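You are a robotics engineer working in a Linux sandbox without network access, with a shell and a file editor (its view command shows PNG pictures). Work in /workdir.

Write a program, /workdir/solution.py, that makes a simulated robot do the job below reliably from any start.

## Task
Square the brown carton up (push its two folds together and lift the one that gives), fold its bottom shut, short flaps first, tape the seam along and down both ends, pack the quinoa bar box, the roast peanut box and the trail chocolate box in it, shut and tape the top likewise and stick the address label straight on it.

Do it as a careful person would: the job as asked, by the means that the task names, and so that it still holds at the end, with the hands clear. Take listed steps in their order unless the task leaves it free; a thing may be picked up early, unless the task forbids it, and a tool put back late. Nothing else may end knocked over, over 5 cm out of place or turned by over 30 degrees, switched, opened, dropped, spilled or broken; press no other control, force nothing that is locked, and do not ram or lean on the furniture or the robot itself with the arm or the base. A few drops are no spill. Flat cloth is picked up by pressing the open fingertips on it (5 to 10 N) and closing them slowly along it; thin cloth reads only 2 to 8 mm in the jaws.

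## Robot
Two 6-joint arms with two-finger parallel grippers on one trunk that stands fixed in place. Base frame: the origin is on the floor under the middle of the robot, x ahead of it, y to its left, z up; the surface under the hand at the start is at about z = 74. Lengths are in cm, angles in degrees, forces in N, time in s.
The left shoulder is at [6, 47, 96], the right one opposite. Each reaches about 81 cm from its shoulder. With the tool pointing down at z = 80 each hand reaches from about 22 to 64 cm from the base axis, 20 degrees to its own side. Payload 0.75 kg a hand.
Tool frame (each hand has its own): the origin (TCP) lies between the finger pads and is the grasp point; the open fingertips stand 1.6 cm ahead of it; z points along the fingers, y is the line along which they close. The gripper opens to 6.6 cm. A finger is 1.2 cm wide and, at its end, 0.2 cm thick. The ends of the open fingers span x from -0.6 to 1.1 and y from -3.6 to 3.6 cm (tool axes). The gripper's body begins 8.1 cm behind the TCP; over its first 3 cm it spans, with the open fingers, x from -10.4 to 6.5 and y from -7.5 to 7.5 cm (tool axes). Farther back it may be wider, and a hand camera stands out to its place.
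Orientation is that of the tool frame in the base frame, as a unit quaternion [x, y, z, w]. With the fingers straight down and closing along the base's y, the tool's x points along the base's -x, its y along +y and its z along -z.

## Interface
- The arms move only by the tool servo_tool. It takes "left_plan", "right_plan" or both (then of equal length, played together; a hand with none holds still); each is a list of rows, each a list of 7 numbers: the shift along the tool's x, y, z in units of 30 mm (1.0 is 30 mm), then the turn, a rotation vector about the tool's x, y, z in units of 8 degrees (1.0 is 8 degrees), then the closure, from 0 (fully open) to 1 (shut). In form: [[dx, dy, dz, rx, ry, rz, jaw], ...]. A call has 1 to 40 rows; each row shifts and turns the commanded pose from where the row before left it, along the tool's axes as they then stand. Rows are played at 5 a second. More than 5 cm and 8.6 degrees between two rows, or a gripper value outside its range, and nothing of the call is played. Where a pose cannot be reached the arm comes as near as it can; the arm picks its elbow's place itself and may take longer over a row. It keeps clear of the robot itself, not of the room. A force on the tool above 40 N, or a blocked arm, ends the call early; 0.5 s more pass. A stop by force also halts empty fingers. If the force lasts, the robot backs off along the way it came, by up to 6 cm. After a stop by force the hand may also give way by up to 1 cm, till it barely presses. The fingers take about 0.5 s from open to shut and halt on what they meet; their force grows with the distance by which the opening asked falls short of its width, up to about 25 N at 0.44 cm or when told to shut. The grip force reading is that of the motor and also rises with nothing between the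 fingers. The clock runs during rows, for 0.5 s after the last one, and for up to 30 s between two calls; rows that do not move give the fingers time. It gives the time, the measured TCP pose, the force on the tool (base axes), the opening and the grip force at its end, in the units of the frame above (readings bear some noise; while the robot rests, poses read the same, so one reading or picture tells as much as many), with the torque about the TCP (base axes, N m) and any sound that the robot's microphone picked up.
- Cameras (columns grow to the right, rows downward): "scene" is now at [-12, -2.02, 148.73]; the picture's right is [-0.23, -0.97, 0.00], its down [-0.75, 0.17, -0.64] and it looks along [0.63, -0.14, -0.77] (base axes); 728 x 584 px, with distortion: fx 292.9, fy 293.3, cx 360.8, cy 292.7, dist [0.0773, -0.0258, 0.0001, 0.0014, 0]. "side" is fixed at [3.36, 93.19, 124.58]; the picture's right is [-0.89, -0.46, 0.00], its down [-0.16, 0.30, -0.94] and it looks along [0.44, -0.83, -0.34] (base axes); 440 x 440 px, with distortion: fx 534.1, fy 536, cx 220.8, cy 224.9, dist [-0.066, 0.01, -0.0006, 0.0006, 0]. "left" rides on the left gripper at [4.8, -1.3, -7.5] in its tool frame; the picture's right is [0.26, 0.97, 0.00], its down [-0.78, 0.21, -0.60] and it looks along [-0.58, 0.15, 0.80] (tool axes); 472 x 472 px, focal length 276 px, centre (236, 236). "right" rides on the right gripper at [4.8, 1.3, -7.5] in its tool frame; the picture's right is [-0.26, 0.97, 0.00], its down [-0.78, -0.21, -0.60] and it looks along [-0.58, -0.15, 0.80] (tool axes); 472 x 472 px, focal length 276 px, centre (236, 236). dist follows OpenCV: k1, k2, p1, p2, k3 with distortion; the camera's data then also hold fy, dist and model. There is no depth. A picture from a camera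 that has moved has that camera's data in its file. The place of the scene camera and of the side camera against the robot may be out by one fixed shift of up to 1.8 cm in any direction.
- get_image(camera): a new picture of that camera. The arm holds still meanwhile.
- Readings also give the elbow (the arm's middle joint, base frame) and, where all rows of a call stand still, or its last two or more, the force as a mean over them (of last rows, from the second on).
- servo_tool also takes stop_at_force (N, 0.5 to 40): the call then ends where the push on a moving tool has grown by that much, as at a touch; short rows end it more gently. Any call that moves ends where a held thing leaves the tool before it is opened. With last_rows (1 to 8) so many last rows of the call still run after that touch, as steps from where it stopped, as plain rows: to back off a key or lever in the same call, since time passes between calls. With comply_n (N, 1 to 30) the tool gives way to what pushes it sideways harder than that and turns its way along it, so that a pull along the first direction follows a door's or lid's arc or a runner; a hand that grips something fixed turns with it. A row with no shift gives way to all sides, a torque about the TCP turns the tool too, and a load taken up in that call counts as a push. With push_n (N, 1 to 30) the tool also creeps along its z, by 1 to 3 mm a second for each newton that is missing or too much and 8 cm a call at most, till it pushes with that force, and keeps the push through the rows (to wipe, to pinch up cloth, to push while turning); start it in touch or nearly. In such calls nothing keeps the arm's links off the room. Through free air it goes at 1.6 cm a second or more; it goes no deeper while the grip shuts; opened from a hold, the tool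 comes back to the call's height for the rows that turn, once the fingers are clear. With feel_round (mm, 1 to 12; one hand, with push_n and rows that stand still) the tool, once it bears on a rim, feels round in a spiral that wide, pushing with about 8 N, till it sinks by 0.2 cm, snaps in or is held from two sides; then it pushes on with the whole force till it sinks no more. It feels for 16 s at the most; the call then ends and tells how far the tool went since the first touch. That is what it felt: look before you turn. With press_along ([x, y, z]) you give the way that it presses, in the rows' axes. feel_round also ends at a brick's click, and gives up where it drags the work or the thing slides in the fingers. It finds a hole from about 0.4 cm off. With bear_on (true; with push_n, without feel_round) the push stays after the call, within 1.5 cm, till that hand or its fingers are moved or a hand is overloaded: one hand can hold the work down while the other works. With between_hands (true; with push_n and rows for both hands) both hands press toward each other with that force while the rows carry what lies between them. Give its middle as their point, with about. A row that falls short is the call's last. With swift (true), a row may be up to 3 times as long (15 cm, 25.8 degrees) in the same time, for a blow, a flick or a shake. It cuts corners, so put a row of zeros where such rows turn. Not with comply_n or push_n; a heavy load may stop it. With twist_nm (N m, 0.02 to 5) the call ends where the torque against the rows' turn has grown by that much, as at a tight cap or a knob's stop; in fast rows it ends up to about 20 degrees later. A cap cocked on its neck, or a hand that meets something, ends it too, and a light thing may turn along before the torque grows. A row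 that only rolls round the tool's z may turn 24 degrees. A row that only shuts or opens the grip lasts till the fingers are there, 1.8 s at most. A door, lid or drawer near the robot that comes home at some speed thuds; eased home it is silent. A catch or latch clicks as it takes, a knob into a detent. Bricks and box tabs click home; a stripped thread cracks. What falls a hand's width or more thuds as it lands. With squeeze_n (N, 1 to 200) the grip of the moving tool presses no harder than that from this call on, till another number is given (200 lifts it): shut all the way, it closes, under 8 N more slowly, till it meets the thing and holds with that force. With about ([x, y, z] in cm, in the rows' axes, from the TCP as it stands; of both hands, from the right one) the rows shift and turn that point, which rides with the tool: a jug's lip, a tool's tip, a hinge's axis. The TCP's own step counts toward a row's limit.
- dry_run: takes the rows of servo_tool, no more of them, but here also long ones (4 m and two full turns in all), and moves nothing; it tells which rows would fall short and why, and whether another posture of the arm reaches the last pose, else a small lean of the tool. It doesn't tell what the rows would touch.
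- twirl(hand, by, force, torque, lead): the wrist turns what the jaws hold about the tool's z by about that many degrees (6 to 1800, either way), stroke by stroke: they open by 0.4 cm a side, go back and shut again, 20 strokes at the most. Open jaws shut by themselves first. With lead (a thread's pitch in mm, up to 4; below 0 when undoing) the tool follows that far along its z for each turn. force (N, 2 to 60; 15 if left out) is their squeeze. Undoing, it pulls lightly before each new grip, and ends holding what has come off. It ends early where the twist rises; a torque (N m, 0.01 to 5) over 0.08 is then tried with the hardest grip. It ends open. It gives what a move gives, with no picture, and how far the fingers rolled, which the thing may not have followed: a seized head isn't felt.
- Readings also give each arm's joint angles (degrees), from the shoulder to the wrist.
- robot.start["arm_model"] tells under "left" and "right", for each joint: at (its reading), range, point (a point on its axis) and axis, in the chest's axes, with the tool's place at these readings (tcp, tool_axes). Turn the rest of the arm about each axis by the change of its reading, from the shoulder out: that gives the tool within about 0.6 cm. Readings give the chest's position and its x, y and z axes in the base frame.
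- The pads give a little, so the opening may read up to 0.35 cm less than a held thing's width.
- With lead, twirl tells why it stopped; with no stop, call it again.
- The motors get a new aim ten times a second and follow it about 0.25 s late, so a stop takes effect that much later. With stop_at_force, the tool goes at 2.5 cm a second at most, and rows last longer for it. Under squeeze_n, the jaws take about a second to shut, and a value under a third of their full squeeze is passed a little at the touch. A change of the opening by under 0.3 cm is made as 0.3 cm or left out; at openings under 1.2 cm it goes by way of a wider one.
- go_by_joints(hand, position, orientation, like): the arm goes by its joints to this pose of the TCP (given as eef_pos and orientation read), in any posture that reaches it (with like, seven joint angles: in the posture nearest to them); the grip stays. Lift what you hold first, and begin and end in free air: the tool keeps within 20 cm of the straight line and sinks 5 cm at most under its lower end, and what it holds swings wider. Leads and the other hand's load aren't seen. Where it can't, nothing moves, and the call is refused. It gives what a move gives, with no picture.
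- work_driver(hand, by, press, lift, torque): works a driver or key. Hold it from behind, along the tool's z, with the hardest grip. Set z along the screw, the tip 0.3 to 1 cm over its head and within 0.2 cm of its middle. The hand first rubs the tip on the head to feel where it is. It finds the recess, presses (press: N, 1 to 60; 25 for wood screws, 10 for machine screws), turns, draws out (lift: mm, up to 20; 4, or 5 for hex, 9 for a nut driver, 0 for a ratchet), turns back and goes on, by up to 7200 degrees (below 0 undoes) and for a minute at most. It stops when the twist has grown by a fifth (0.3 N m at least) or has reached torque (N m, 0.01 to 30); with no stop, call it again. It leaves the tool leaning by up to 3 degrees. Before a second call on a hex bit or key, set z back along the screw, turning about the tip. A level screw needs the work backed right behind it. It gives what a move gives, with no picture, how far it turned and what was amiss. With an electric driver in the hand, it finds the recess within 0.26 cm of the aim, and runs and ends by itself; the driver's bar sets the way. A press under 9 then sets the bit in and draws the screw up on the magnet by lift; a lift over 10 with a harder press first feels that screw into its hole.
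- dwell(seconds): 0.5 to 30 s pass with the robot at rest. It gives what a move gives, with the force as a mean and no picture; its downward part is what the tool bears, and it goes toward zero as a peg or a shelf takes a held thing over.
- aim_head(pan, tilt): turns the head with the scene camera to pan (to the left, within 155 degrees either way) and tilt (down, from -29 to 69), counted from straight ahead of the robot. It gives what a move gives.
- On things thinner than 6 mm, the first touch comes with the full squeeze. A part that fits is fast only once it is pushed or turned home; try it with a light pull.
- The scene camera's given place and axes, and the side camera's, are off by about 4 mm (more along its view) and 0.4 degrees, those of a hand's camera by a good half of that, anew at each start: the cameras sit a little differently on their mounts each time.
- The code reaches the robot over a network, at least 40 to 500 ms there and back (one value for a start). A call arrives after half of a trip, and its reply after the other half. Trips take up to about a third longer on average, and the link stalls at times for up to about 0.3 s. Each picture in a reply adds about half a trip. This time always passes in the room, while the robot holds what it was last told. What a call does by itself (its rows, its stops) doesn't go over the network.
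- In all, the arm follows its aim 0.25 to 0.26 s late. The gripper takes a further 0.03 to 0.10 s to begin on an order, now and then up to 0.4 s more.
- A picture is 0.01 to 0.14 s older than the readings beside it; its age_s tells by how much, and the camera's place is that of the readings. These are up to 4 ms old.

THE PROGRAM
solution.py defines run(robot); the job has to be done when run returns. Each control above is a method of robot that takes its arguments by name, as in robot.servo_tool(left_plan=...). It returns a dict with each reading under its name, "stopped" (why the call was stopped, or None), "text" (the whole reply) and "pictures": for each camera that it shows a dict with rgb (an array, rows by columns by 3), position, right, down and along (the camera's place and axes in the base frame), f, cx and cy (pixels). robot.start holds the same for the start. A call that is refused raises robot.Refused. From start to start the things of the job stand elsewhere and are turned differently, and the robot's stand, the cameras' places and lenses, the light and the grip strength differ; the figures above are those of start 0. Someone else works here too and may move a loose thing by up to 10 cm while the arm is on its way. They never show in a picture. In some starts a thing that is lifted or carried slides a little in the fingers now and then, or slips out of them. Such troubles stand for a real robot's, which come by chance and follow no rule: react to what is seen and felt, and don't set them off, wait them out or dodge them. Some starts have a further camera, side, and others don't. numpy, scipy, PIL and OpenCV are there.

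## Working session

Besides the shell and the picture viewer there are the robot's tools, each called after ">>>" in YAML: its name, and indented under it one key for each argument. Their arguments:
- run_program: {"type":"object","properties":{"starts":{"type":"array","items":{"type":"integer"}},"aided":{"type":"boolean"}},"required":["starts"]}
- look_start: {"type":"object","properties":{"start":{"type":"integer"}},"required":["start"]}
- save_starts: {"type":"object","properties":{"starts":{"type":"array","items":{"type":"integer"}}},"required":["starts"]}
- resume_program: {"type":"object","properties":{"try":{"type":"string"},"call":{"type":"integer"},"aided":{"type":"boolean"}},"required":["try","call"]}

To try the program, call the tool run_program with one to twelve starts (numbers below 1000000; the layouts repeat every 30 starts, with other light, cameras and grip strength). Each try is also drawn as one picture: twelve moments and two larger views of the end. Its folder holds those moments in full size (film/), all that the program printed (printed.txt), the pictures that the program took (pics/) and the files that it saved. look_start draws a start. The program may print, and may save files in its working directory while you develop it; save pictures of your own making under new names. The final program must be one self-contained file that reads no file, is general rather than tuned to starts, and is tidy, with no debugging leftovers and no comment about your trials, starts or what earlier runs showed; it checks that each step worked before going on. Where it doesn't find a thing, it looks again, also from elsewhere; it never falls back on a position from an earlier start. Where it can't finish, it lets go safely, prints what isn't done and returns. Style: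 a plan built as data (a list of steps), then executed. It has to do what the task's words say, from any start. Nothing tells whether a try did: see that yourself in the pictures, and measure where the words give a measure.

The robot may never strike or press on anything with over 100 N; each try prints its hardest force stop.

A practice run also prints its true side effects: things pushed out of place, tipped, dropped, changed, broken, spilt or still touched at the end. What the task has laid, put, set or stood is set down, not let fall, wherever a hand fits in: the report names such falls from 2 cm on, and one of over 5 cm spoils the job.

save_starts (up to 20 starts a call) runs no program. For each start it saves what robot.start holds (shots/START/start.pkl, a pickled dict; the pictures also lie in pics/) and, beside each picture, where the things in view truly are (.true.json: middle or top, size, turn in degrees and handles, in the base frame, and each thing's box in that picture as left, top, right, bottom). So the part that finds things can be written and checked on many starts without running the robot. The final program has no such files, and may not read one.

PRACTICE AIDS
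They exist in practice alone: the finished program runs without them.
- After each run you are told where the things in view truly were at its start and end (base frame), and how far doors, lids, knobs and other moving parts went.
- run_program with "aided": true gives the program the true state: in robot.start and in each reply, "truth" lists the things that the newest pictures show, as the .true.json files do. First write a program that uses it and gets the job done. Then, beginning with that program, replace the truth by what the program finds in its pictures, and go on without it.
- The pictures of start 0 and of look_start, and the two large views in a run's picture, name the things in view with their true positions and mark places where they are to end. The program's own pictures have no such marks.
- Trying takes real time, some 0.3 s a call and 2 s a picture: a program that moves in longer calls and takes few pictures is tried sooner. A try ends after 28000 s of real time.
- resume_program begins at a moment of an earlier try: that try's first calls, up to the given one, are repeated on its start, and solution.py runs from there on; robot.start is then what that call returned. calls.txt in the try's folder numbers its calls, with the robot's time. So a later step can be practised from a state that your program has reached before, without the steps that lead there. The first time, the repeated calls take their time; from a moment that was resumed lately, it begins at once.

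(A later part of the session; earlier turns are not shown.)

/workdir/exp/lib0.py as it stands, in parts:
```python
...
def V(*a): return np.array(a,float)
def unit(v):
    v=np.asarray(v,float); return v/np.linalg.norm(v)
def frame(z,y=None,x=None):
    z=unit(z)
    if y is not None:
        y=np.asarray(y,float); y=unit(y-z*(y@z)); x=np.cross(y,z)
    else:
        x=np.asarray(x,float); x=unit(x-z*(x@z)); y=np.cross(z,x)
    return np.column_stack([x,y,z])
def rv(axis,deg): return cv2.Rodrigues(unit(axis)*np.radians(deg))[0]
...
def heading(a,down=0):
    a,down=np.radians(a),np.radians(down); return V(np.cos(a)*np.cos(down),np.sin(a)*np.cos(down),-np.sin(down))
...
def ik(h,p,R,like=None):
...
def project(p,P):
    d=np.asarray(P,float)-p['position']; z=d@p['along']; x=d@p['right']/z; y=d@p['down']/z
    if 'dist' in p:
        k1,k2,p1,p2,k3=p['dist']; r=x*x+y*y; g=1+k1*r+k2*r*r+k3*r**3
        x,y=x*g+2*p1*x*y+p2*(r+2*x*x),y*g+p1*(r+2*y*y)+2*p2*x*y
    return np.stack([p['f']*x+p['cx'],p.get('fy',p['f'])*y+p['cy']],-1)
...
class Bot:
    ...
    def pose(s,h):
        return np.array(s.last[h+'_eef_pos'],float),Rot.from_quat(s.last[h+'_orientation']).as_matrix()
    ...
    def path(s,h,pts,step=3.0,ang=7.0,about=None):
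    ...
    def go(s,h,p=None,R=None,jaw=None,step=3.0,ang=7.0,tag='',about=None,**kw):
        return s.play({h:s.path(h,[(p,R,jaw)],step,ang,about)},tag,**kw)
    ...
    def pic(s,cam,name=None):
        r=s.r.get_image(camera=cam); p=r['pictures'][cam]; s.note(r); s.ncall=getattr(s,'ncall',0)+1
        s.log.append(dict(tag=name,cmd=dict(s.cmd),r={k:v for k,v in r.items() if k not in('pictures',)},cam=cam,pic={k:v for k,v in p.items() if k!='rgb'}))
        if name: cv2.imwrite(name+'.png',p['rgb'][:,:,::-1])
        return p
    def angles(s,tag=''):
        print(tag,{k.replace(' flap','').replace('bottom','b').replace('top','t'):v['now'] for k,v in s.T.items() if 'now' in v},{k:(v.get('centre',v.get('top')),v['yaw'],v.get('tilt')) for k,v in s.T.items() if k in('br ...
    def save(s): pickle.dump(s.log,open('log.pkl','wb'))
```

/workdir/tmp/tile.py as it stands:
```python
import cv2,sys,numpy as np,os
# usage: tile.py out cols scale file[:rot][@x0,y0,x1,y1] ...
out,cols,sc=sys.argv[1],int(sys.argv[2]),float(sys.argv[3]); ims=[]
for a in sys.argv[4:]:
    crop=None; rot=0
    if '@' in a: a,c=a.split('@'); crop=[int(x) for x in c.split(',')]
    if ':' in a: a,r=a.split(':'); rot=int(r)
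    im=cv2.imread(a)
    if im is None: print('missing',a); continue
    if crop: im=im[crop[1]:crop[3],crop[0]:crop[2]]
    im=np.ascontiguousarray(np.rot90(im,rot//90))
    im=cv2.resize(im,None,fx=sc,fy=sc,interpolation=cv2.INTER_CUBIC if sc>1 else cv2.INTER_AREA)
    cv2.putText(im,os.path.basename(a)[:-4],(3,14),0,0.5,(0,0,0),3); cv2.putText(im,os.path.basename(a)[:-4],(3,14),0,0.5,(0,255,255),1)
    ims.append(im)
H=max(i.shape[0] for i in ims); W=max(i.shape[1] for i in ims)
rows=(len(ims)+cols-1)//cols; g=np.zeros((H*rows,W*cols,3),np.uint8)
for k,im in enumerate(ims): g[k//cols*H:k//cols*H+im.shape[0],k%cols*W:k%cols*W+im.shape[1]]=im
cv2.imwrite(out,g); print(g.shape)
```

```bash
cd /workdir; head -8 runs/004_start3/printed.txt | cut -c1-400; grep -E "z7" runs/004_start3/printed.txt | cut -c1-125;  grep -E "z7" runs/004_start4/printed.txt | cut -c1-125; cat > tmp/sag.py <<'E'
import sys; sys.path.insert(0,'/workdir/exp')
from lib0 import *
for run in ('004_start3','004_start4'):
    L=pickle.load(open(f'/workdir/runs/{run}/log.pkl','rb')); prev=None
    for e in L:
        if e['tag']=='c':
            q=np.delete(e['r']['right_joint angles'],2); qc,_=ik('right',*e['cmd']['right'],q)
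            print(qc.round(0),(q-qc).round(1),np.sign(qc-prev).astype(int) if prev is not None else '',e['r']['right_force']); prev=qc
E
python3 tmp/sag.py; cd runs/004_start3;  python3 ../../tmp/tile.py ../../tmp/a.png 5 0.5 cal?.png
```

```text
right hand would fall short: row 2 (row 2: the arm is stretched; short by 74.9 cm and 0.0 degrees; no clear posture reaches the last pose from here)
#1 joints l p [35.  29.9 99.3] e [-0.  -0.1 -0.7] re [0.7 1.1 0.1] F [3.6, -1.5, 0.6] op 6.6 q [ 30.  -2. 105.   0.  78.  31.] 
#2 joints r p [ 40.1 -31.9  99.1] e [ 0.1  0.1 -0.9] re [-0.7  1.4  0.2] F [4.6, 1.6, 0.5] op 6.6 q [24.  5. 97. -0. 79. 24.] 
#45  r p [ 44.5 -30.2  89.4] e [-0.5 -0.2 -0.6] re [-0.2  1.  -0.1] F [-4.0, -1.3, 0.4] op 0.0 q [23. 19. 97.  0. 65. 23.] 
#46  r p [ 44.9 -30.1  78.9] e [-0.1 -0.1 -0.1] re [-0.   0.5  0. ] F [0.9, 0.1, 1.5] op 0.0 q [ 23.  30. 102.   0.  49.  23.] 
#47 z78.0 r p [ 45.  -30.1  77.8] e [-0.  -0.1 -0.2] re [-0.   0.3  0. ] F [0.9, -0.3, 0.4] op 0.0 q [ 23.  32. 102.   0.  47.  23.] 
#48 z77.5 r p [ 44.8 -30.1  77.3] e [-0.2 -0.1 -0.2] re [-0.   0.5  0. ] F [-0.1, -0.3, 1.1] op 0.0 q [ 23.  32. 102.   0.  46.  23.] 
#49 z77.0 r p [ 44.8 -30.2  76.9] e [-0.1 -0.1 -0.1] re [-0.   0.5  0. ] F [-1.6, 0.1, 2.2] op 0.0 q [ 23.  33. 102.   0.  46.  23.] 
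#47 z78.0 r p [ 45.  -30.1  77.8] e [-0.  -0.1 -0.2] re [-0.   0.3  0. ] F [0.9, -0.3, 0.4] op 0.0 q [ 23.  32. 102.   0.  47
#48 z77.5 r p [ 44.8 -30.1  77.3] e [-0.2 -0.1 -0.2] re [-0.   0.5  0. ] F [-0.1, -0.3, 1.1] op 0.0 q [ 23.  32. 102.   0.  4
#49 z77.0 r p [ 44.8 -30.2  76.9] e [-0.1 -0.1 -0.1] re [-0.   0.5  0. ] F [-1.6, 0.1, 2.2] op 0.0 q [ 23.  33. 102.   0.  46
#50 z76.5 r p [ 44.9 -30.1  76.7] e [-0.1 -0.1  0.2] re [-0.   0.3  0. ] F [-2.4, -1.6, 11.2] op 0.0 q [ 23.  33. 102.   0.  
#51 z76.0 r p [ 44.9 -30.1  76.7] e [-0.1 -0.1  0.7] re [0.1 0.2 0. ] F [-8.5, -4.2, 22.4] op 0.0 q [ 23.  33. 102.   0.  45.
#52 z75.5 r p [ 45.1 -30.1  76.7] e [ 0.1 -0.1  1.2] re [ 0.2 -0.1  0. ] F [-10.8, -5.0, 29.2] op 0.0 q [ 23.  33. 102.   0. 
#53 z75.0 r p [ 45.2 -30.   76.7] e [0.2 0.  1.7] re [ 0.3 -0.5  0. ] F [-14.9, -6.3, 36.1] op 0.0 q [ 23.  33. 102.   0.  44
#54 z74.5 r p [ 45.4 -30.   76.8] e [ 0.4 -0.   2.3] re [ 0.5 -1.  -0.1] F [1.4, 0.8, 3.2] op 0.01 q [ 23.  33. 102.   0.  44
#55 z74.0 r p [ 46.  -29.7  76.7] e [1.  0.3 2.7] re [ 0.8 -1.8  0.1] F [-12.9, -6.7, 36.3] op 0.0 q [ 23.  33. 102.   0.  42
#56 z73.5 r p [ 46.1 -29.6  76.8] e [1.1 0.4 3.3] re [ 0.8 -2.2  0.1] F [-3.1, -1.0, 8.1] op 0.0 q [ 23.  33. 102.  -0.  42. 
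#57 z73.0 r p [ 46.1 -29.6  76.8] e [1.1 0.4 3.8] re [ 0.8 -2.3  0.1] F [-9.3, -4.2, 17.5] op 0.01 q [ 23.  33. 102.  -0.  41
#58 z72.5 r p [ 46.3 -29.6  76.8] e [1.3 0.4 4.2] re [ 1.  -2.6  0.1] F [-11.1, -5.3, 25.9] op 0.03 q [ 23.  33. 102.  -0.  4
#47 z78.0 r p [ 45.  -30.1  77.9] e [-0.  -0.1 -0.1] re [-0.3  0.3 -0.3] F [0.4, 0.3, 1.4] op 0.0 q [ 23.  32. 102.  -0.  47.
#48 z77.5 r p [ 45.  -30.2  77.4] e [-0.  -0.2 -0.1] re [-0.3  0.2 -0.5] F [1.5, 0.6, 1.1] op 0.0 q [ 23.  32. 102.  -0.  46.
#49 z77.0 r p [ 45.  -30.1  76.9] e [-0.  -0.1 -0.1] re [-0.3  0.5 -0.5] F [0.8, -0.9, 1.2] op 0.0 q [ 23.  33. 102.  -0.  46
#50 z76.5 r p [ 45.  -30.2  76.6] e [ 0.  -0.1  0.1] re [-0.2  0.2 -0.3] F [-1.0, -0.2, 6.3] op 0.0 q [ 23.  33. 102.  -0.  4
#51 z76.0 r p [ 45.  -30.2  76.6] e [ 0.  -0.2  0.6] re [-0.2  0.2 -0.3] F [-4.7, -3.4, 21.1] op 0.0 q [ 23.  33. 102.  -0.  
#52 z75.5 r p [ 45.1 -30.1  76.6] e [ 0.1 -0.1  1.1] re [-0.1 -0.2 -0.3] F [-10.9, -4.3, 30.5] op 0.0 q [ 23.  33. 102.  -0. 
#53 z75.0 r p [ 45.3 -30.1  76.6] e [ 0.3 -0.1  1.6] re [-0.  -0.6 -0.2] F [-12.2, -5.1, 34.0] op 0.0 q [ 23.  33. 102.  -0. 
#54 z74.5 r p [ 45.4 -30.1  76.7] e [ 0.4 -0.1  2.2] re [ 0.3 -0.9 -0.2] F [1.0, 0.7, 1.1] op 0.0 q [ 23.  33. 102.  -0.  44.
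#55 z74.0 r p [ 45.8 -29.9  76.6] e [0.8 0.1 2.7] re [ 0.6 -1.   0.1] F [-1.0, -0.5, 4.9] op 0.0 q [ 23.  33. 102.   0.  43. 
#56 z73.5 r p [ 45.8 -29.9  76.7] e [0.8 0.1 3.2] re [ 0.6 -0.9  0. ] F [-0.8, 0.3, 5.1] op 0.03 q [ 23.  33. 103.   0.  41. 
#57 z73.0 r p [ 45.9 -29.8  76.7] e [0.9 0.2 3.7] re [ 0.5 -1.5 -0. ] F [0.4, 0.6, 4.8] op 0.03 q [ 23.  32. 104.   0.  39.  
#58 z72.5 r p [ 46.2 -29.7  76.7] e [1.2 0.3 4.2] re [ 0.7 -1.3  0. ] F [-1.3, 1.4, 6.4] op 0.0 q [ 23.  32. 104.   0.  38.  
[ 12.  31.  58.  -6. 107. -70.] [-0.   0.3  0.9  0.3 -0.1 -0.1]  [-7.1, -2.2, -1.0]
[ 54.  18.  99. -12.  53.  95.] [-0.1  0.1  1.   0.5  0.  -0.9] [ 1 -1  1 -1 -1  1] [-2.9, -3.3, 0.1]
[ 23.   8. 102.   1.  77. -18.] [ 0.1  1.4  0.9 -0.  -0.2  0.2] [-1 -1  1  1  1 -1] [0.5, -0.8, -2.3]
[ 15.  11. 102.  -3.  69. -54.] [-0.1 -0.   0.7  0.3  0.  -0. ] [-1  1  1 -1 -1 -1] [-1.6, -1.2, 0.8]
[32. 31. 69. 11. 95. 38.] [-0.1  0.4  0.8  0.   0.  -0.4] [ 1  1 -1  1  1  1] [-3.8, -3.3, -1.0]
[ 35.   3. 102.  -1.  81.   8.] [-0.2  1.5  0.1  0.1  0.2 -0.1] [ 1 -1  1 -1 -1 -1] [4.4, 2.4, 0.9]
[32. 14. 94. -2. 82.  1.] [-0.   0.2  1.1  0.2 -0.5 -0.2] [-1  1 -1 -1  1 -1] [-4.3, -1.8, 0.2]
[  4.  -2. 122.  10.  56. -64.] [ 0.2  1.4 -0.3 -0.5  0.1  0.4] [-1 -1  1  1 -1 -1] [4.7, 1.1, -0.3]
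[43. 34. 56.  7. 95. 74.] [ 0.  -0.1  1.7 -0.1 -0.5 -0.6] [ 1  1 -1 -1  1  1] [-4.8, -4.7, -2.0]
[ 21.  13. 101.   3.  74. -23.] [ 0.1  1.6  0.  -0.1  0.1  0.1] [-1 -1  1 -1 -1 -1] [5.0, 1.2, -0.6]
[43. 17. 91. -4. 83. 31.] [ 0.1  0.1  1.1  0.  -0.3 -0.4] [ 1  1 -1 -1  1  1] [-3.4, -3.4, -0.6]
[46. 25. 71. -0. 98. 44.] [-0.1  0.2  1.  -0.  -0.3 -0.5] [ 1  1 -1  1  1  1] [-3.6, -4.1, -0.7]
[ 44.   3. 110.  -2.  66.  37.] [ 0.   1.5  0.1  0.3  0.1 -0.2] [-1 -1  1 -1 -1 -1] [3.5, 3.6, 0.4]
[ 45.  -2. 123.   0.  45.  51.] [-0.2  1.2  0.1  0.2  0.3 -0.4] [ 1 -1  1  1 -1  1] [3.1, 2.4, -0.8]
[ 14.  16.  82.  -5.  98. -67.] [ 0.   0.2  0.9 -0.  -0.3  0.1]  [-4.6, -0.9, -1.0]
[ 29.  -4. 116.   2.  74. -12.] [-0.3  1.1  0.1 -0.1 -0.1 -0.5] [ 1 -1  1  1 -1  1] [4.3, 1.0, -0.4]
[ 19.  -1. 118.  -3.  65. -50.] [ 0.2  0.1  0.3  0.1 -0.1 -0.1] [-1  1  1 -1 -1 -1] [0.4, 0.2, 0.8]
[38. 19. 88. 12. 87. 42.] [-0.   0.3  0.8 -0.3 -0.2 -0.3] [ 1  1 -1  1  1  1] [-4.5, -2.6, -0.4]
[ 39.   4. 109.  -1.  78.   8.] [ 0.1  1.5 -0.3 -0.1  0.5  0.3] [ 1 -1  1 -1 -1 -1] [3.0, 2.4, -0.4]
[  6. -15. 136.  10.  55. -62.] [ 0.   0.9 -0.1 -0.1  0.1  0.2] [-1 -1  1  1 -1 -1] [1.8, 0.4, -0.1]
[49. 23. 75.  7. 87. 79.] [-0.   0.2  1.  -0.1 -0.3 -0.5] [ 1  1 -1 -1  1  1] [-3.6, -4.1, -1.4]
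[ 26.   1. 116.   4.  70. -18.] [ 0.2  1.2 -0.   0.   0.2  0.2] [-1 -1  1 -1 -1 -1] [4.0, 2.3, -0.3]
[ 19.  30.  67. -12.  97. -91.] [ 0.   0.3  1.   0.3 -0.3  0.3] [-1  1 -1 -1  1 -1] [-5.9, -1.7, -2.2]
[48. 18. 93.  4. 73. 69.] [ 0.   1.9 -0.3  0.1  0.6 -0.3] [ 1 -1  1  1 -1  1] [3.4, 3.6, -0.8]
[46. 12. 95.  2. 88. 32.] [-0.   1.6 -0.1  0.4 -0.2  0.1] [-1 -1  1 -1  1 -1] [2.8, 3.3, 0.1]
[ 20.  -5. 113.  -1.  79. -39.] [ 0.1  1.4 -0.4 -0.1  0.7  0.3] [-1 -1  1 -1 -1 -1] [4.6, 1.4, 2.1]
[ 15.   1. 106.   1.  83. -47.] [ 0.1  0.   0.9 -0.2 -0.4  0.2] [-1  1 -1  1  1 -1] [-3.4, -1.6, -1.5]
[43. 18. 81.  8. 97. 42.] [ 0.1  0.3  0.7 -0.3 -0.2  0. ] [ 1  1 -1  1  1  1] [-3.6, -2.6, -0.7]
(472, 1180, 3)
```

View /workdir/tmp/a.png

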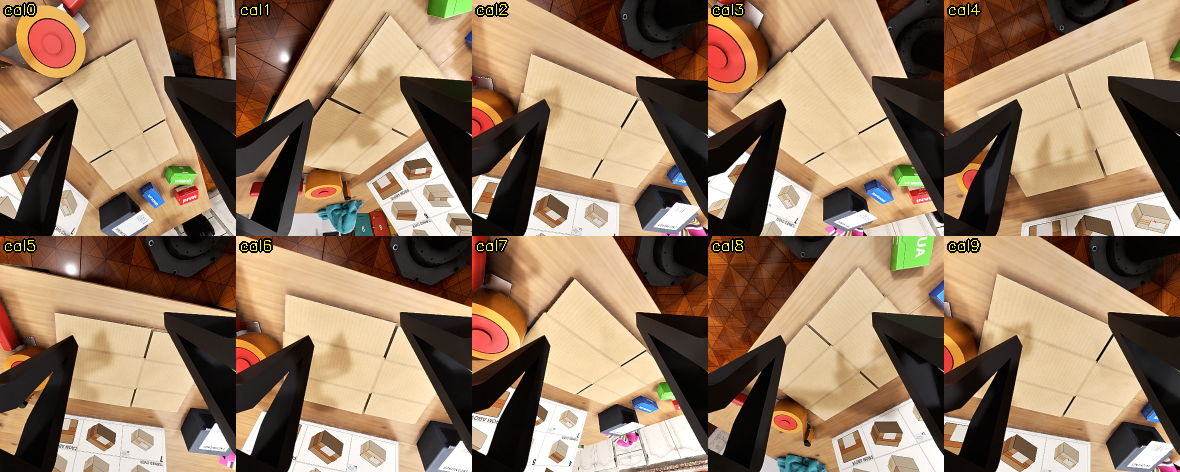

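```bash
cd /workdir; cat > tmp/cal.py <<'E'
import sys; sys.path.insert(0,'/workdir/exp')
from lib0 import *
from scipy.optimize import least_squares
from scipy.ndimage import map_coordinates
import json
def flat_segments(c,yaw):
    a=heading(yaw); n=np.cross(Z,a)  # a: towards right fold, n: towards top flaps
    o=V(c[0],c[1],0)-a*11
    P=lambda s,t,z:o+a*s+n*t+Z*z
    zl=lambda s:74.72+0.5*min(s/15,1)
    S=[]
    for t in(-12.6,12.6): S+=[(P(.5,t,zl(0)),P(14.5,t,zl(15))),(P(15.5,t,zl(20)),P(36.5,t,zl(20)))]
    S+=[(P(0,-12,zl(0)),P(0,12,zl(0))),(P(37,-5,zl(20)),P(37,5,zl(20)))]
    S2=[(P(15,-12,zl(20)),P(15,-6,zl(20))),(P(15,12,zl(20)),P(15,6,zl(20)))]
    return S,P(18.5,0,75)
def hue(rgb):
    f=cv2.GaussianBlur(rgb.astype(np.float32),(0,0),0.8); R,G,B=f[...,0],f[...,1],f[...,2]
    return np.degrees(np.arctan2(np.sqrt(3)*(G-B),2*R-G-B)),f.max(-1)
def moved(p,x,c):
    R=cv2.Rodrigues(np.radians(x[3:]))[0]; q=dict(p)
    q['position']=c+R@(p['position']-c)+x[:3]
    for k in('right','down','along'): q[k]=R@p[k]
    return q
def fit(p,rgb,S,mid,c):
    H,Vv=hue(rgb); x=np.zeros(6)
    m=((H>36)&(H<52)&(Vv>110)).astype(np.float32); dark=cv2.dilate((Vv<60).astype(np.uint8),np.ones((5,5)))
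    m=cv2.morphologyEx(m,cv2.MORPH_OPEN,np.ones((3,3)))
    pts=np.concatenate([np.linspace(a,b,20) for a,b in S]); dirs=np.concatenate([np.tile(unit(b-a),(20,1)) for a,b in S])
    for rad in(35,25,12,6,4,3):
        q=moved(p,x,c); uv=project(q,pts); t=project(q,pts+dirs*.1)-uv; n=np.stack([-t[:,1],t[:,0]],1); n/=np.linalg.norm(n,axis=1)[:,None]
        n*=np.sign(((uv-project(q,mid))*n).sum(1))[:,None]
        k=np.arange(-rad-4,rad+4.1,.5); g=uv[:,None]+n[:,None]*k[None,:,None]
        s=map_coordinates(m,[g[...,1],g[...,0]],order=1,cval=np.nan); d=map_coordinates(dark.astype(float),[g[...,1],g[...,0]],order=1,cval=1)
        ker=np.r_[-np.ones(8),0,np.ones(8)]/8; e=np.array([np.convolve(r,ker,'valid') for r in np.nan_to_num(s)]); kk=k[8:-8]
        i=e.argmax(1); ok=(e.max(1)>.7)&np.array([d[j,i[j]:i[j]+17].mean()<.6 and np.isfinite(s[j,i[j]:i[j]+17]).all() for j in range(len(i))])
        tg=uv+n*kk[i][:,None]
        f=lambda x:np.r_[((project(moved(p,x,c),pts[ok])-tg[ok])*n[ok]).sum(1),x[:3]*.5,x[3:]*.1]
        r=least_squares(f,x,loss='cauchy',f_scale=max(1,rad/6)); x=r.x
    return x,np.median(np.abs(r.fun)),ok.sum(),moved(p,x,c),pts
if __name__=='__main__':
  out=[]
  for run in ('004_start3','004_start4'):
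    L=pickle.load(open(f'/workdir/runs/{run}/log.pkl','rb')); ims=[]
    T=[t for t in json.load(open(f'/workdir/shots/{run[-1]}/pics/000_scene.true.json'))['things'] if t['name']=='brown carton'][0]
    S,mid=flat_segments(T['centre'],T['yaw'])
    for e in L:
        if 'pic' in e:
            rgb=cv2.imread(f"/workdir/runs/{run}/{e['tag']}.png")[:,:,::-1].copy(); c=V(*e['r']['right_eef_pos']); R=Rot.from_quat(e['r']['right_orientation']).as_matrix()
            x,res,n,q,pts=fit(e['pic'],rgb,S,mid,c); qq=np.delete(e['r']['right_joint angles'],2)
            print(qq.round(),'d',x[:3].round(1),'w',x[3:].round(1),'tool',(R.T@x[:3]).round(1),(R.T@x[3:]).round(1),round(res,2),n)
            im=rgb[:,:,::-1].copy()
            for u in project(e['pic'],pts): cv2.circle(im,(int(u[0]),int(u[1])),1,(255,0,0),-1)
            for u in project(q,pts): cv2.circle(im,(int(u[0]),int(u[1])),1,(0,0,255),-1)
            ims.append(im)
    out.append(np.hstack(ims[:3]))
  cv2.imwrite('/workdir/tmp/a.png',np.vstack(out))
E
python3 tmp/cal.py
```

```text
Traceback (most recent call last):
  File "/workdir/tmp/cal.py", line 48, in <module>
    rgb=cv2.imread(f"/workdir/runs/{run}/{e['tag']}.png")[:,:,::-1].copy(); c=V(*e['r']['right_eef_pos']); R=Rot.from_quat(e['r']['right_orientation']).as_matrix()
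                                                                                 ~~~~~~^^^^^^^^^^^^^^^^^
KeyError: 'right_eef_pos'
```

View /workdir/tmp/a.png

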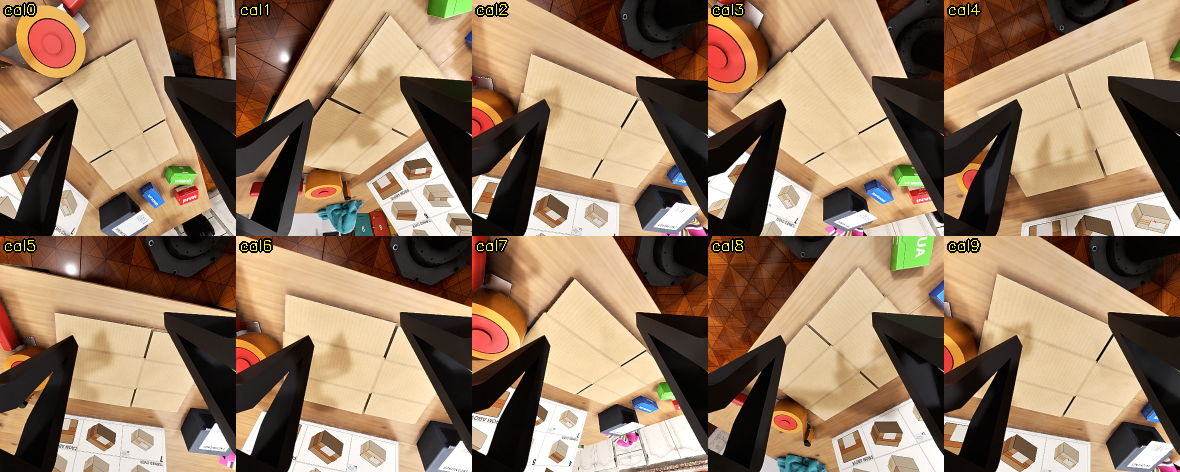

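```bash
cd /workdir; sed -i "s/        if 'pic' in e:/        if 'pic' not in e: last=e['r']\n        else:\n            e['r']=last/" tmp/cal.py; python3 tmp/cal.py
```

```text
[ 12.  32.  59.  -6. 107. -70.] d [ 0.1 -1.1  0.3] w [ 1.9  0.6 -0.8] tool [ 1.2 -0.2 -0.1] [-1.  -1.9  0.1] 0.88 95
[ 54.  18. 100. -12.  53.  94.] d [-0.6 -0.1  1. ] w [-0.4  1.6 -2.2] tool [ 0.3 -0.2 -1.2] [1.6 0.8 2.1] 0.54 63
[ 23.   9. 103.   1.  77. -17.] d [-0.1 -1.3 -0.1] w [ 1.9  0.2 -0.7] tool [ 0.9 -0.9  0.2] [-1.6 -1.1  0.4] 0.43 70
[ 15.  11. 103.  -3.  69. -54.] d [ 0.3 -2.7  0.1] w [ 3.   1.2 -0.1] tool [ 2.4 -1.2  0.1] [-2.1 -2.4 -0. ] 0.5 70
[32. 31. 70. 11. 95. 38.] d [ 1.2 -1.8  2.3] w [ 1.9  4.7 -0.2] tool [-0.6 -1.7 -2.6] [-1.4  4.9 -0.4] 0.53 63
[ 34.   5. 102.  -1.  81.   8.] d [-0.5 -1.6 -0.4] w [ 2.1 -0.6 -0.1] tool [ 1.1 -1.2  0.6] [-1.7 -1.4 -0.1] 0.41 64
[32. 14. 96. -2. 82.  1.] d [-0.1 -0.6 -0.1] w [ 0.8  0.  -0.9] tool [ 0.4 -0.4  0.2] [-0.9 -0.4  0.8] 0.52 64
[  4.  -0. 121.   9.  56. -63.] d [ 0.3 -0.3 -0.4] w [ 1.7  0.5 -1.1] tool [ 0.2 -0.4  0.4] [-1.  -1.3  1.2] 0.42 77
[43. 34. 58.  7. 95. 73.] d [ 3.7 -1.1  4.5] w [ 1.7 10.1 -0.3] tool [-3.   0.5 -5. ] [ 3.6  9.6 -0. ] 0.68 56
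[ 21.  14. 101.   3.  74. -22.] d [-0.2 -0.6 -0.3] w [ 1.4 -0.3 -1. ] tool [ 0.5 -0.4  0.3] [-1.  -1.2  0.8] 0.47 65
[43. 17. 92. -4. 83. 31.] d [ 9.5 -3.4 12.6] w [ 1.8 25.  -0.1] tool [ -6.7  -7.6 -12.5] [-7.1 23.6 -5. ] 0.77 62
[45. 26. 72. -0. 98. 43.] d [ 3.7 -2.1  6.1] w [ 0.6 10.9 -0.5] tool [-2.4 -3.4 -6.1] [-0.9 10.7 -1.9] 0.56 75
[ 44.   5. 110.  -2.  66.  37.] d [-3.6  7.5  0.1] w [-0.7 -8.8 -4.3] tool [ 2.6  7.9 -0.3] [ 1.8 -8.5  4.5] 0.47 31
[ 45.  -1. 123.   0.  45.  51.] d [-1.  -1.5  1.6] w [ 1.   1.9 -1.1] tool [ 0.6 -1.3 -1.9] [-0.6  1.8  1.5] 0.54 69
[ 14.  16.  83.  -5.  98. -67.] d [ 0.4 -0.2  0.2] w [2.8 2.8 1.5] tool [ 0.2 -0.4 -0.3] [-2.8 -1.9 -2.6] 0.55 97
[ 28.  -2. 116.   2.  74. -13.] d [ 0.1 -0.5 -0.1] w [2.3 1.5 1.5] tool [ 0.2 -0.4  0.1] [-2.5 -0.2 -1.9] 0.5 78
[ 19.  -1. 118.  -3.  65. -50.] d [ 0.1 -0.1  0.2] w [1.6 2.1 1.8] tool [ 0.  -0.1 -0.2] [-2.4 -0.8 -1.9] 0.7 108
[38. 19. 88. 12. 87. 42.] d [ 0.1 -0.8  0.7] w [3.  1.1 2. ] tool [ 0.  -0.8 -0.7] [-2.1  1.3 -2.9] 0.46 81
[ 39.   6. 108.  -1.  79.   8.] d [ 0.4 -0.2  0.3] w [1.3 2.5 1.5] tool [-0.1 -0.4 -0.4] [-2.   1.4 -2.1] 0.44 62
[  6. -14. 136.  10.  55. -62.] d [0.3 0.3 1.5] w [0.2 2.2 1.8] tool [-0.6 -0.1 -1.4] [-2.3  0.8 -1.5] 0.51 107
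[49. 23. 76.  7. 87. 79.] d [ 0.3 -0.7  1.4] w [1.8 1.9 1.8] tool [-0.4 -0.6 -1.4] [-0.3  2.4 -2.1] 0.48 84
[ 26.   3. 116.   4.  70. -18.] d [ 0.2 -0.4  0.1] w [2.3 1.6 1.4] tool [ 0.2 -0.4 -0.1] [-2.6 -0.2 -1.8] 0.51 84
[ 19.  30.  68. -12.  96. -91.] d [0.  0.  0.2] w [1.8 2.9 1.4] tool [ 0.1  0.  -0.2] [-1.8 -2.2 -2.4] 0.49 74
[48. 20. 93.  4. 74. 69.] d [ 0.8 -1.4  1.9] w [2.6 4.1 2.6] tool [-1.  -1.1 -1.9] [-0.6  4.6 -3. ] 0.53 76
[46. 13. 95.  2. 88. 32.] d [-0.2 -0.3 -0.9] w [ 1.6 -0.2  1.8] tool [ 0.  -0.1  1. ] [-1.  -0.8 -2.1] 0.47 67
[ 21.  -3. 113.  -1.  79. -38.] d [-0.  -0.2  0.1] w [2.2 1.8 1.9] tool [ 0.2 -0.1 -0.1] [-2.4 -0.8 -2.3] 0.94 107
[ 16.   2. 107.   1.  83. -47.] d [ 0.5 -0.   0.4] w [2.2 2.7 1.8] tool [-0.2 -0.4 -0.5] [-3.2 -0.4 -2.3] 0.62 105
[43. 18. 82.  7. 97. 42.] d [ 0.  -1.1  0.7] w [2.9 1.6 2.1] tool [ 0.2 -1.2 -0.6] [-2.1  1.2 -3.1] 0.47 71
```

```bash
cd /workdir; cat > tmp/gunm.py <<'E'
import sys; sys.path.insert(0,'/workdir/exp'); sys.path.insert(0,'/workdir/tmp')
from lib0 import *
import json
from cal import moved
def load(f):
    p={k:(np.array(v) if isinstance(v,list) else v) for k,v in json.load(open(f+'.json')).items()}; p['bgr']=cv2.imread(f+'.png'); return p
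u=heading(15); v=np.cross(Z,u); c=V(51.3,-49.6,0); s=22
ims=[]
for f,z in(('015',79.4),('017',79.4),('015',74.3)):
    p=load(f'/workdir/runs/003_start3/pics/{f}_right')
    p=moved(p,V(0,-.4,0,1.7,.2,-.8),p['position']+V(4.8,-1.3,-7.5))
    Vv,U=np.meshgrid(np.arange(8,-8,-1/s),np.arange(-17,18,1/s),indexing='ij')
    uv=project(p,c+U[...,None]*u+Vv[...,None]*v+Z*z).astype(np.float32)
    im=cv2.remap(p['bgr'],uv[...,0],uv[...,1],cv2.INTER_CUBIC)
    for a in range(-16,18,2): cv2.line(im,((a+17)*s,0),((a+17)*s,999),(255,255,0) if a==0 else (200,200,200),1); cv2.putText(im,str(a),((a+17)*s,12),0,.4,(0,0,0))
    for a in range(-6,8,2): cv2.line(im,(0,(8-a)*s),(999,(8-a)*s),(255,255,0) if a==0 else (200,200,200),1); cv2.putText(im,str(a),(0,(8-a)*s),0,.4,(0,0,0))
    ims.append(im)
cv2.imwrite('/workdir/tmp/a.png',np.vstack(ims))
E
python3 tmp/gunm.py && echo ok
```

```text
ok
```

View /workdir/tmp/a.png

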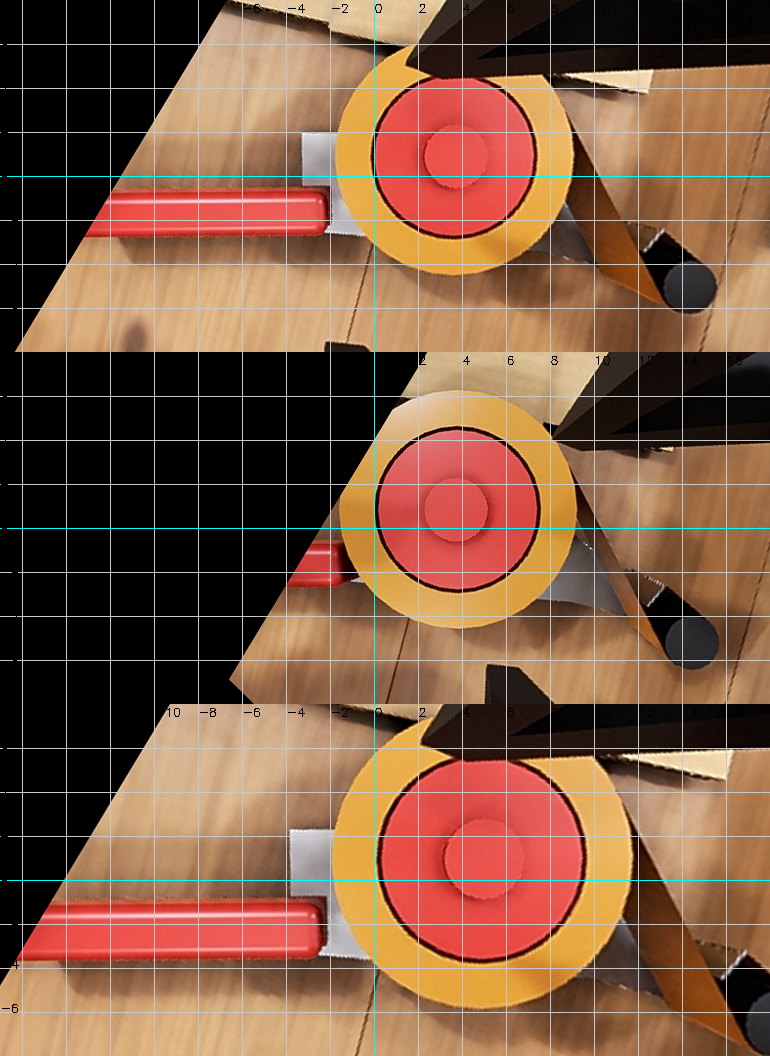

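```bash
cd /workdir; cat > exp/e3.py <<'E'
def run(robot):
    b=Bot(robot)
    g=b.T['red tape gun']; u=heading(g['yaw']); v=np.cross(Z,u); c=V(*g['centre'][:2],0)
    R=frame(-Z,v); p=c-5.5*u-1.8*v
    b.go('right',p+Z*88,R); b.go('right',p+Z*76.6,R,step=1.5); b.pic('right','g0')
    b.go('right',jaw=1); b.pic('right','g1')
    b.go('right',p+Z*90,step=1.5); b.pic('right','g2'); b.pic('side','s2')
    RO=V(-19.65,-3.25,0)
    def G(roller,phi):
        R=frame(Y,x=rv(Y,-phi)@Z); return V(*roller)-R@RO,R
    b.go('right',*G([58,-22,84],30),step=2,ang=5); b.pic('right','g3'); b.pic('side','s3')
    RL=frame(heading(-55,55),x=-Z)
    b.go('left',[44,-5,88],RL,0); b.go('left',[47,-9,79],RL); b.go('left',[47,-9,74],step=.4,stop_at_force=6)
    b.go('left',b.cmd['left'][0]-Z*.6)
    b.go('right',*G([58,-22,79],30)); b.pic('left','l0')
    b.go('right',*G([58,-22,73],30),step=.3,stop_at_force=5); print('roller',b.pose('right')[0]+b.pose('right')[1]@RO); b.pic('left','l1')
    r=b.cmd['right'][0]+b.cmd['right'][1]@RO-Z*.3
    for i in range(4):
        r=r-X*3; b.go('right',*G(r,30),step=.75); b.pic('left',f'l{2+i}')
    b.pic('side','s5'); b.pic('scene','c5'); b.angles()
    for i,phi in enumerate((0,-30,-45,-60)):
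        b.go('right',*G(r,phi),about=RO,ang=4); b.pic('left',f'l{6+i}'); print([l for l in b.last['text'].split('\n') if not l.startswith(('left','right','chest','head','time'))])
    b.go('right',*G(r+Z*2,-60),step=.5); b.pic('left','l10')
    b.go('right',*G(r+Z*6,-60),step=.5); b.pic('left','l11'); b.pic('side','s11'); b.pic('scene','c11'); b.pic('right','g11')
    b.angles(); b.save()
E
cat exp/lib0.py exp/e3.py > solution.py
```

```text
(no output)
```

>>> run_program:
  starts: [3]
  aided: true

```text
start 3: the program ran to its end; ended at 44 s after 44 calls; force stops 0; side effects: parcel gun is still touched; picture: runs/005_start3/film.png
truly, at the start (base frame, cm): brown carton middle [51.4, -16.3, 74.2], turned -88.0 degrees; quinoa bar box middle [41.2, 2.2, 75.9], turned -38.0 degrees; brown carton inside top [46.9, -16.4, 81.8], turned -88.0 degrees; roast peanut box middle [41.7, 12.8, 76.0], turned -13.0 degrees; trail chocolate box middle [53.0, 5.4, 75.5], turned -83.0 degrees; address label middle [62.7, 4.5, 81.5], turned -84.0 degrees; brown carton back wall middle [51.9, -31.2, 75.1], turned to 178.0 degrees (shut 90.0, open 0.0); brown carton back bottom flap middle [43.0, -31.5, 75.1], turned to 0.0 degrees (shut 90.0, open 0.0); brown carton right bottom flap middle [43.5, -35.0, 74.4], turned to -0.0 degrees (shut 90.0, open 0.0); brown carton back top flap middle [60.7, -31.0, 75.1], turned to 0.0 degrees (shut 90.0, open 0.0); red tape gun middle [51.3, -49.6, 76.9], turned 15.0 degrees; brown carton front bottom flap middle [42.5, -16.5, 74.2], turned to 0.0 degrees (shut 90.0, open 0.0); brown carton left wall middle [51.3, -12.8, 74.8], turned to 2.0 degrees (shut 90.0, open 0.0); brown carton left bottom flap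 middle [42.8, -13.0, 74.8], turned to 0.0 degrees (shut 90.0, open 0.0); brown carton front top flap middle [60.3, -16.0, 74.2], turned to 0.0 degrees (shut 90.0, open 0.0); brown carton left top flap middle [59.8, -12.5, 74.8], turned to 0.0 degrees (shut 90.0, open 0.0)
truly, at the end (base frame, cm): brown carton middle [49.4, -14.0, 74.2], turned -83.0 degrees; quinoa bar box middle [41.2, 2.2, 75.9], turned -38.0 degrees; brown carton inside top [44.9, -14.5, 81.8], turned -83.0 degrees; roast peanut box middle [41.7, 12.8, 76.0], turned -13.0 degrees; trail chocolate box middle [53.0, 5.4, 75.5], turned -83.0 degrees; address label middle [62.7, 4.5, 81.5], turned -84.0 degrees; brown carton left wall middle [49.0, -10.5, 74.8], turned to 2.0 degrees (shut 90.0, open 0.0); brown carton left bottom flap middle [40.5, -11.5, 74.8], turned to 0.4 degrees (shut 90.0, open 0.0); red tape gun middle [58.5, -18.8, 84.8], turned 130.0 degrees; brown carton front bottom flap middle [40.6, -15.0, 74.2], turned to 0.0 degrees (shut 90.0, open 0.0); brown carton left top flap middle [57.4, -9.5, 74.8], turned to 0.4 degrees (shut 90.0, open 0.0); brown carton front top flap middle [58.2, -12.9, 74.2], turned to -0.0 degrees (shut 90.0, open 0.0); brown carton back top flap middle [59.9, -27.8, 75.1], turned to 0.0 degrees (shut 90.0, open 0.0); brown carton back wall middle [51.1, -28.9, 75.1], turned to 178.0 degrees (shut 90.0, open 0.0); brown carton back bottom flap middle [42.3, -29.9, 75.1], turned to 0.0 degrees (shut 90.0, open 0.0); leaflet middle [83.0, -26.5, 87.3], turned -87.0 degrees
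truly, parts that move: brown carton back wall turns from 90 (shut) to 0 (open) degrees: 178 at the start, 178 to 178 on the way, 178 at the end; brown carton back bottom flap turns from 90 (shut) to 0 (open) degrees: 0 at the start, 0 to 0 on the way, 0 at the end; brown carton right bottom flap turns from 90 (shut) to 0 (open) degrees: -0 at the start, -0 to -0 on the way, -0 at the end; brown carton back top flap turns from 90 (shut) to 0 (open) degrees: 0 at the start, 0 to 0 on the way, 0 at the end; brown carton front bottom flap turns from 90 (shut) to 0 (open) degrees: 0 at the start, 0 to 0 on the way, 0 at the end; brown carton left wall turns from 90 (shut) to 0 (open) degrees: 2 at the start, 2 to 2 on the way, 2 at the end; brown carton left bottom flap turns from 90 (shut) to 0 (open) degrees: 0 at the start, 0 to 0.4 on the way, 0.4 at the end; brown carton front top flap turns from 90 (shut) to 0 (open) degrees: 0 at the start, 0 to 0 on the way, -0 at the end
[1.1, 0.0, -2.6] op 2.18 q [ 6. 36. 94. 92. 85. 23.] 
#18  r p [ 50.8 -22.   92.4] e [-0.2 -0.   0.8] re [-0.8  1.4  0.5] F [1.2, 0.1, -0.6] op 2.18 q [ 6. 42. 94. 94. 85. 15.] stopped in row 18 (right hand): the force on the tool changed by as much as was asked; the commanded pose now lies on the row's line, as far along as the tool got
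roller [ 57.38 -22.26  73.61]
#20  r p [ 47.7 -22.4  91.4] e [ 0.3 -0.2 -0.5] re [-0.2  0.9 -0.1] F [5.0, 0.4, -3.7] op 2.17 q [  6.  40. 103.  95.  86.   8.] 
#22  r p [ 45.  -22.8  91.5] e [ 0.6 -0.5 -0.4] re [-0.1  0.5 -0.8] F [4.1, -0.9, -3.2] op 2.18 q [  6.  36. 111.  96.  86.   3.] 
#24  r p [ 41.7 -22.4  91.6] e [ 0.3 -0.1 -0.4] re [-0.2  0.9 -0.1] F [5.1, 0.5, -3.8] op 2.17 q [  7.  33. 118.  96.  86.  -0.] 
#26  r p [ 39.2 -22.7  91.6] e [ 0.9 -0.5 -0.3] re [-0.   0.2 -1.4] F [7.1, 1.3, -6.7] op 2.18 q [  8.  30. 124.  98.  86.  -5.] 
 {'back wall': 178.0, 'back b': 0.0, 'right b': -0.0, 'back t': 0.0, 'front b': 0.0, 'left wall': 2.0, 'left b': 0.4, 'front t': 0.0, 'left t': 0.3, 'right wall': 2.0} {'brown carton': ([49.4, -14.0, 74.2], -83.0, 0), 'inside': ([45.0, -14.5, 81.8], -83.0, None)}
#30  r p [ 48.4 -22.3  92.9] e [-0.2 -0.  -0.1] re [-0.7  0.8  0.3] F [-3.8, 0.0, -3.2] op 2.17 q [  6.  38. 101.  94.  86.  41.] 
[]
#32  r p [ 57.9 -22.3  88.5] e [-0.1 -0.  -0.2] re [-0.7  0.1  0.4] F [-6.0, 0.1, 0.3] op 2.17 q [ 5. 57. 70. 92. 86. 82.] 
[]
!! ik  right 3 / 4 d 56.9 [  4.91  70.06  51.55  92.58  85.82 103.3 ]
#34  r p [ 62.4 -23.3  87. ] e [ 0.9 -1.   2.1] re [ 1.7  1.5 -1.2] F [-5.2, -3.0, 11.8] op 2.23 q [  4.  69.  51.  94.  86. 106.] 
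[]
!! ik  right 0 / 4 d 57.8 [  4.85  73.66  46.12  92.41  85.8  108.88]
#36  r p [ 62.6 -23.4  86.9] e [-1.4 -1.1  6.5] re [  1.6 -12.7  -1.7] F [-5.4, -2.9, 12.8] op 2.23 q [  4.  69.  50.  94.  86. 107.] 
[]
!! ik  right 0 / 4 d 60.2 [  4.7   86.72  24.69  91.72  85.62 128.53]
#38  r p [ 62.1 -23.7  86.9] e [-1.9 -1.4  4.6] re [  0.8 -13.1  -2. ] F [8.1, -2.0, 3.4] op 2.22 q [  4.  67.  54.  94.  86. 105.] 
!! ik  right 0 / 8 d 59.7 [  4.7   81.78  30.9   91.82  85.66 127.25]
#40  r p [ 60.2 -22.5  88.5] e [-3.8 -0.2  2.2] re [ -0.8 -13.1  -0.1] F [8.0, 0.9, -8.8] op 2.17 q [  5.  61.  62.  92.  85. 104.] 
 {'back wall': 178.0, 'back b': 0.0, 'right b': -0.0, 'back t': 0.0, 'front b': 0.0, 'left wall': 2.0, 'left b': 0.4, 'front t': -0.0, 'left t': 0.4, 'right wall': 2.0} {'brown carton': ([49.4, -14.0, 74.2], -83.0, 0), 'inside': ([44.9, -14.5, 81.8], -83.0, None)}
```

```bash
cd /workdir/runs/005_start3; head -12 printed.txt | cut -c1-130; python3 ../../tmp/tile.py ../../tmp/a.png 4 0.8 g1.png g2.png s2.png s3.png l0.png l1.png l3.png l5.png l6.png l7.png l9.png l11.png
```

```text
#1  r p [ 46.8 -52.6  88.5] e [0.3 0.1 0.5] re [ 0.4 -0.5 -0.4] F [1.5, 0.3, 0.7] op 6.6 q [ -8.  18. 101.   1.  61. -23.] 
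#2  r p [ 46.9 -52.7  77.2] e [0.5 0.1 0.6] re [ 0.3 -0.7 -0.1] F [1.2, -0.4, 1.2] op 6.6 q [ -8.  31. 106.   0.  43. -23.] 
#4  r p [ 46.9 -52.7  77.1] e [0.5 0.1 0.5] re [ 0.2 -0.8 -0.1] F [1.1, -1.0, 3.8] op 2.2 q [ -8.  31. 106.   0.  43. -24.] 
#6  r p [ 45.9 -52.5  88.4] e [-0.5  0.2 -1.5] re [0.8 2.  0.2] F [0.8, -0.2, -5.9] op 2.18 q [ -8.  18. 101.   0.  63. -24.] 
#9  r p [ 51.  -22.  101.8] e [ 0.1  0.  -0.8] re [-1.2  1.5  0.8] F [2.8, 0.4, -3.7] op 2.2 q [ 6. 31. 92. 92. 85. 28.] 
#12  l p [43.7 -4.7 88. ] e [-0.3  0.3 -0. ] re [0.6 0.6 0.3] F [-3.0, 3.9, 0.2] op 6.6 q [54. 42. 68.  1. 37. -2.] 
#13  l p [46.8 -8.9 79. ] e [-0.2  0.1  0. ] re [0.2 0.4 0.3] F [-6.1, 6.1, 1.8] op 6.6 q [54. 62. 46.  1. 38. -2.] 
#14  l p [47.  -9.2 76.2] e [-0.  -0.2  2.2] re [-0.3  0.3  0.6] F [4.1, -5.3, 2.8] op 6.6 q [54. 66. 44.  1. 35. -2.] stopped in 
#15  l p [47.  -9.2 76.2] e [-0.   0.   0.6] re [ 0.1  0.1 -0.3] F [1.8, -3.0, 4.0] op 6.6 q [54. 66. 43.  2. 36. -2.] 
#16  r p [ 50.9 -22.   96.8] e [-0.1 -0.  -0.8] re [-1.7  2.7  0.8] F [1.1, 0.0, -2.6] op 2.18 q [ 6. 36. 94. 92. 85. 23.] 
#18  r p [ 50.8 -22.   92.4] e [-0.2 -0.   0.8] re [-0.8  1.4  0.5] F [1.2, 0.1, -0.6] op 2.18 q [ 6. 42. 94. 94. 85. 15.] stopped
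roller [ 57.38 -22.26  73.61]
(1134, 1512, 3)
```

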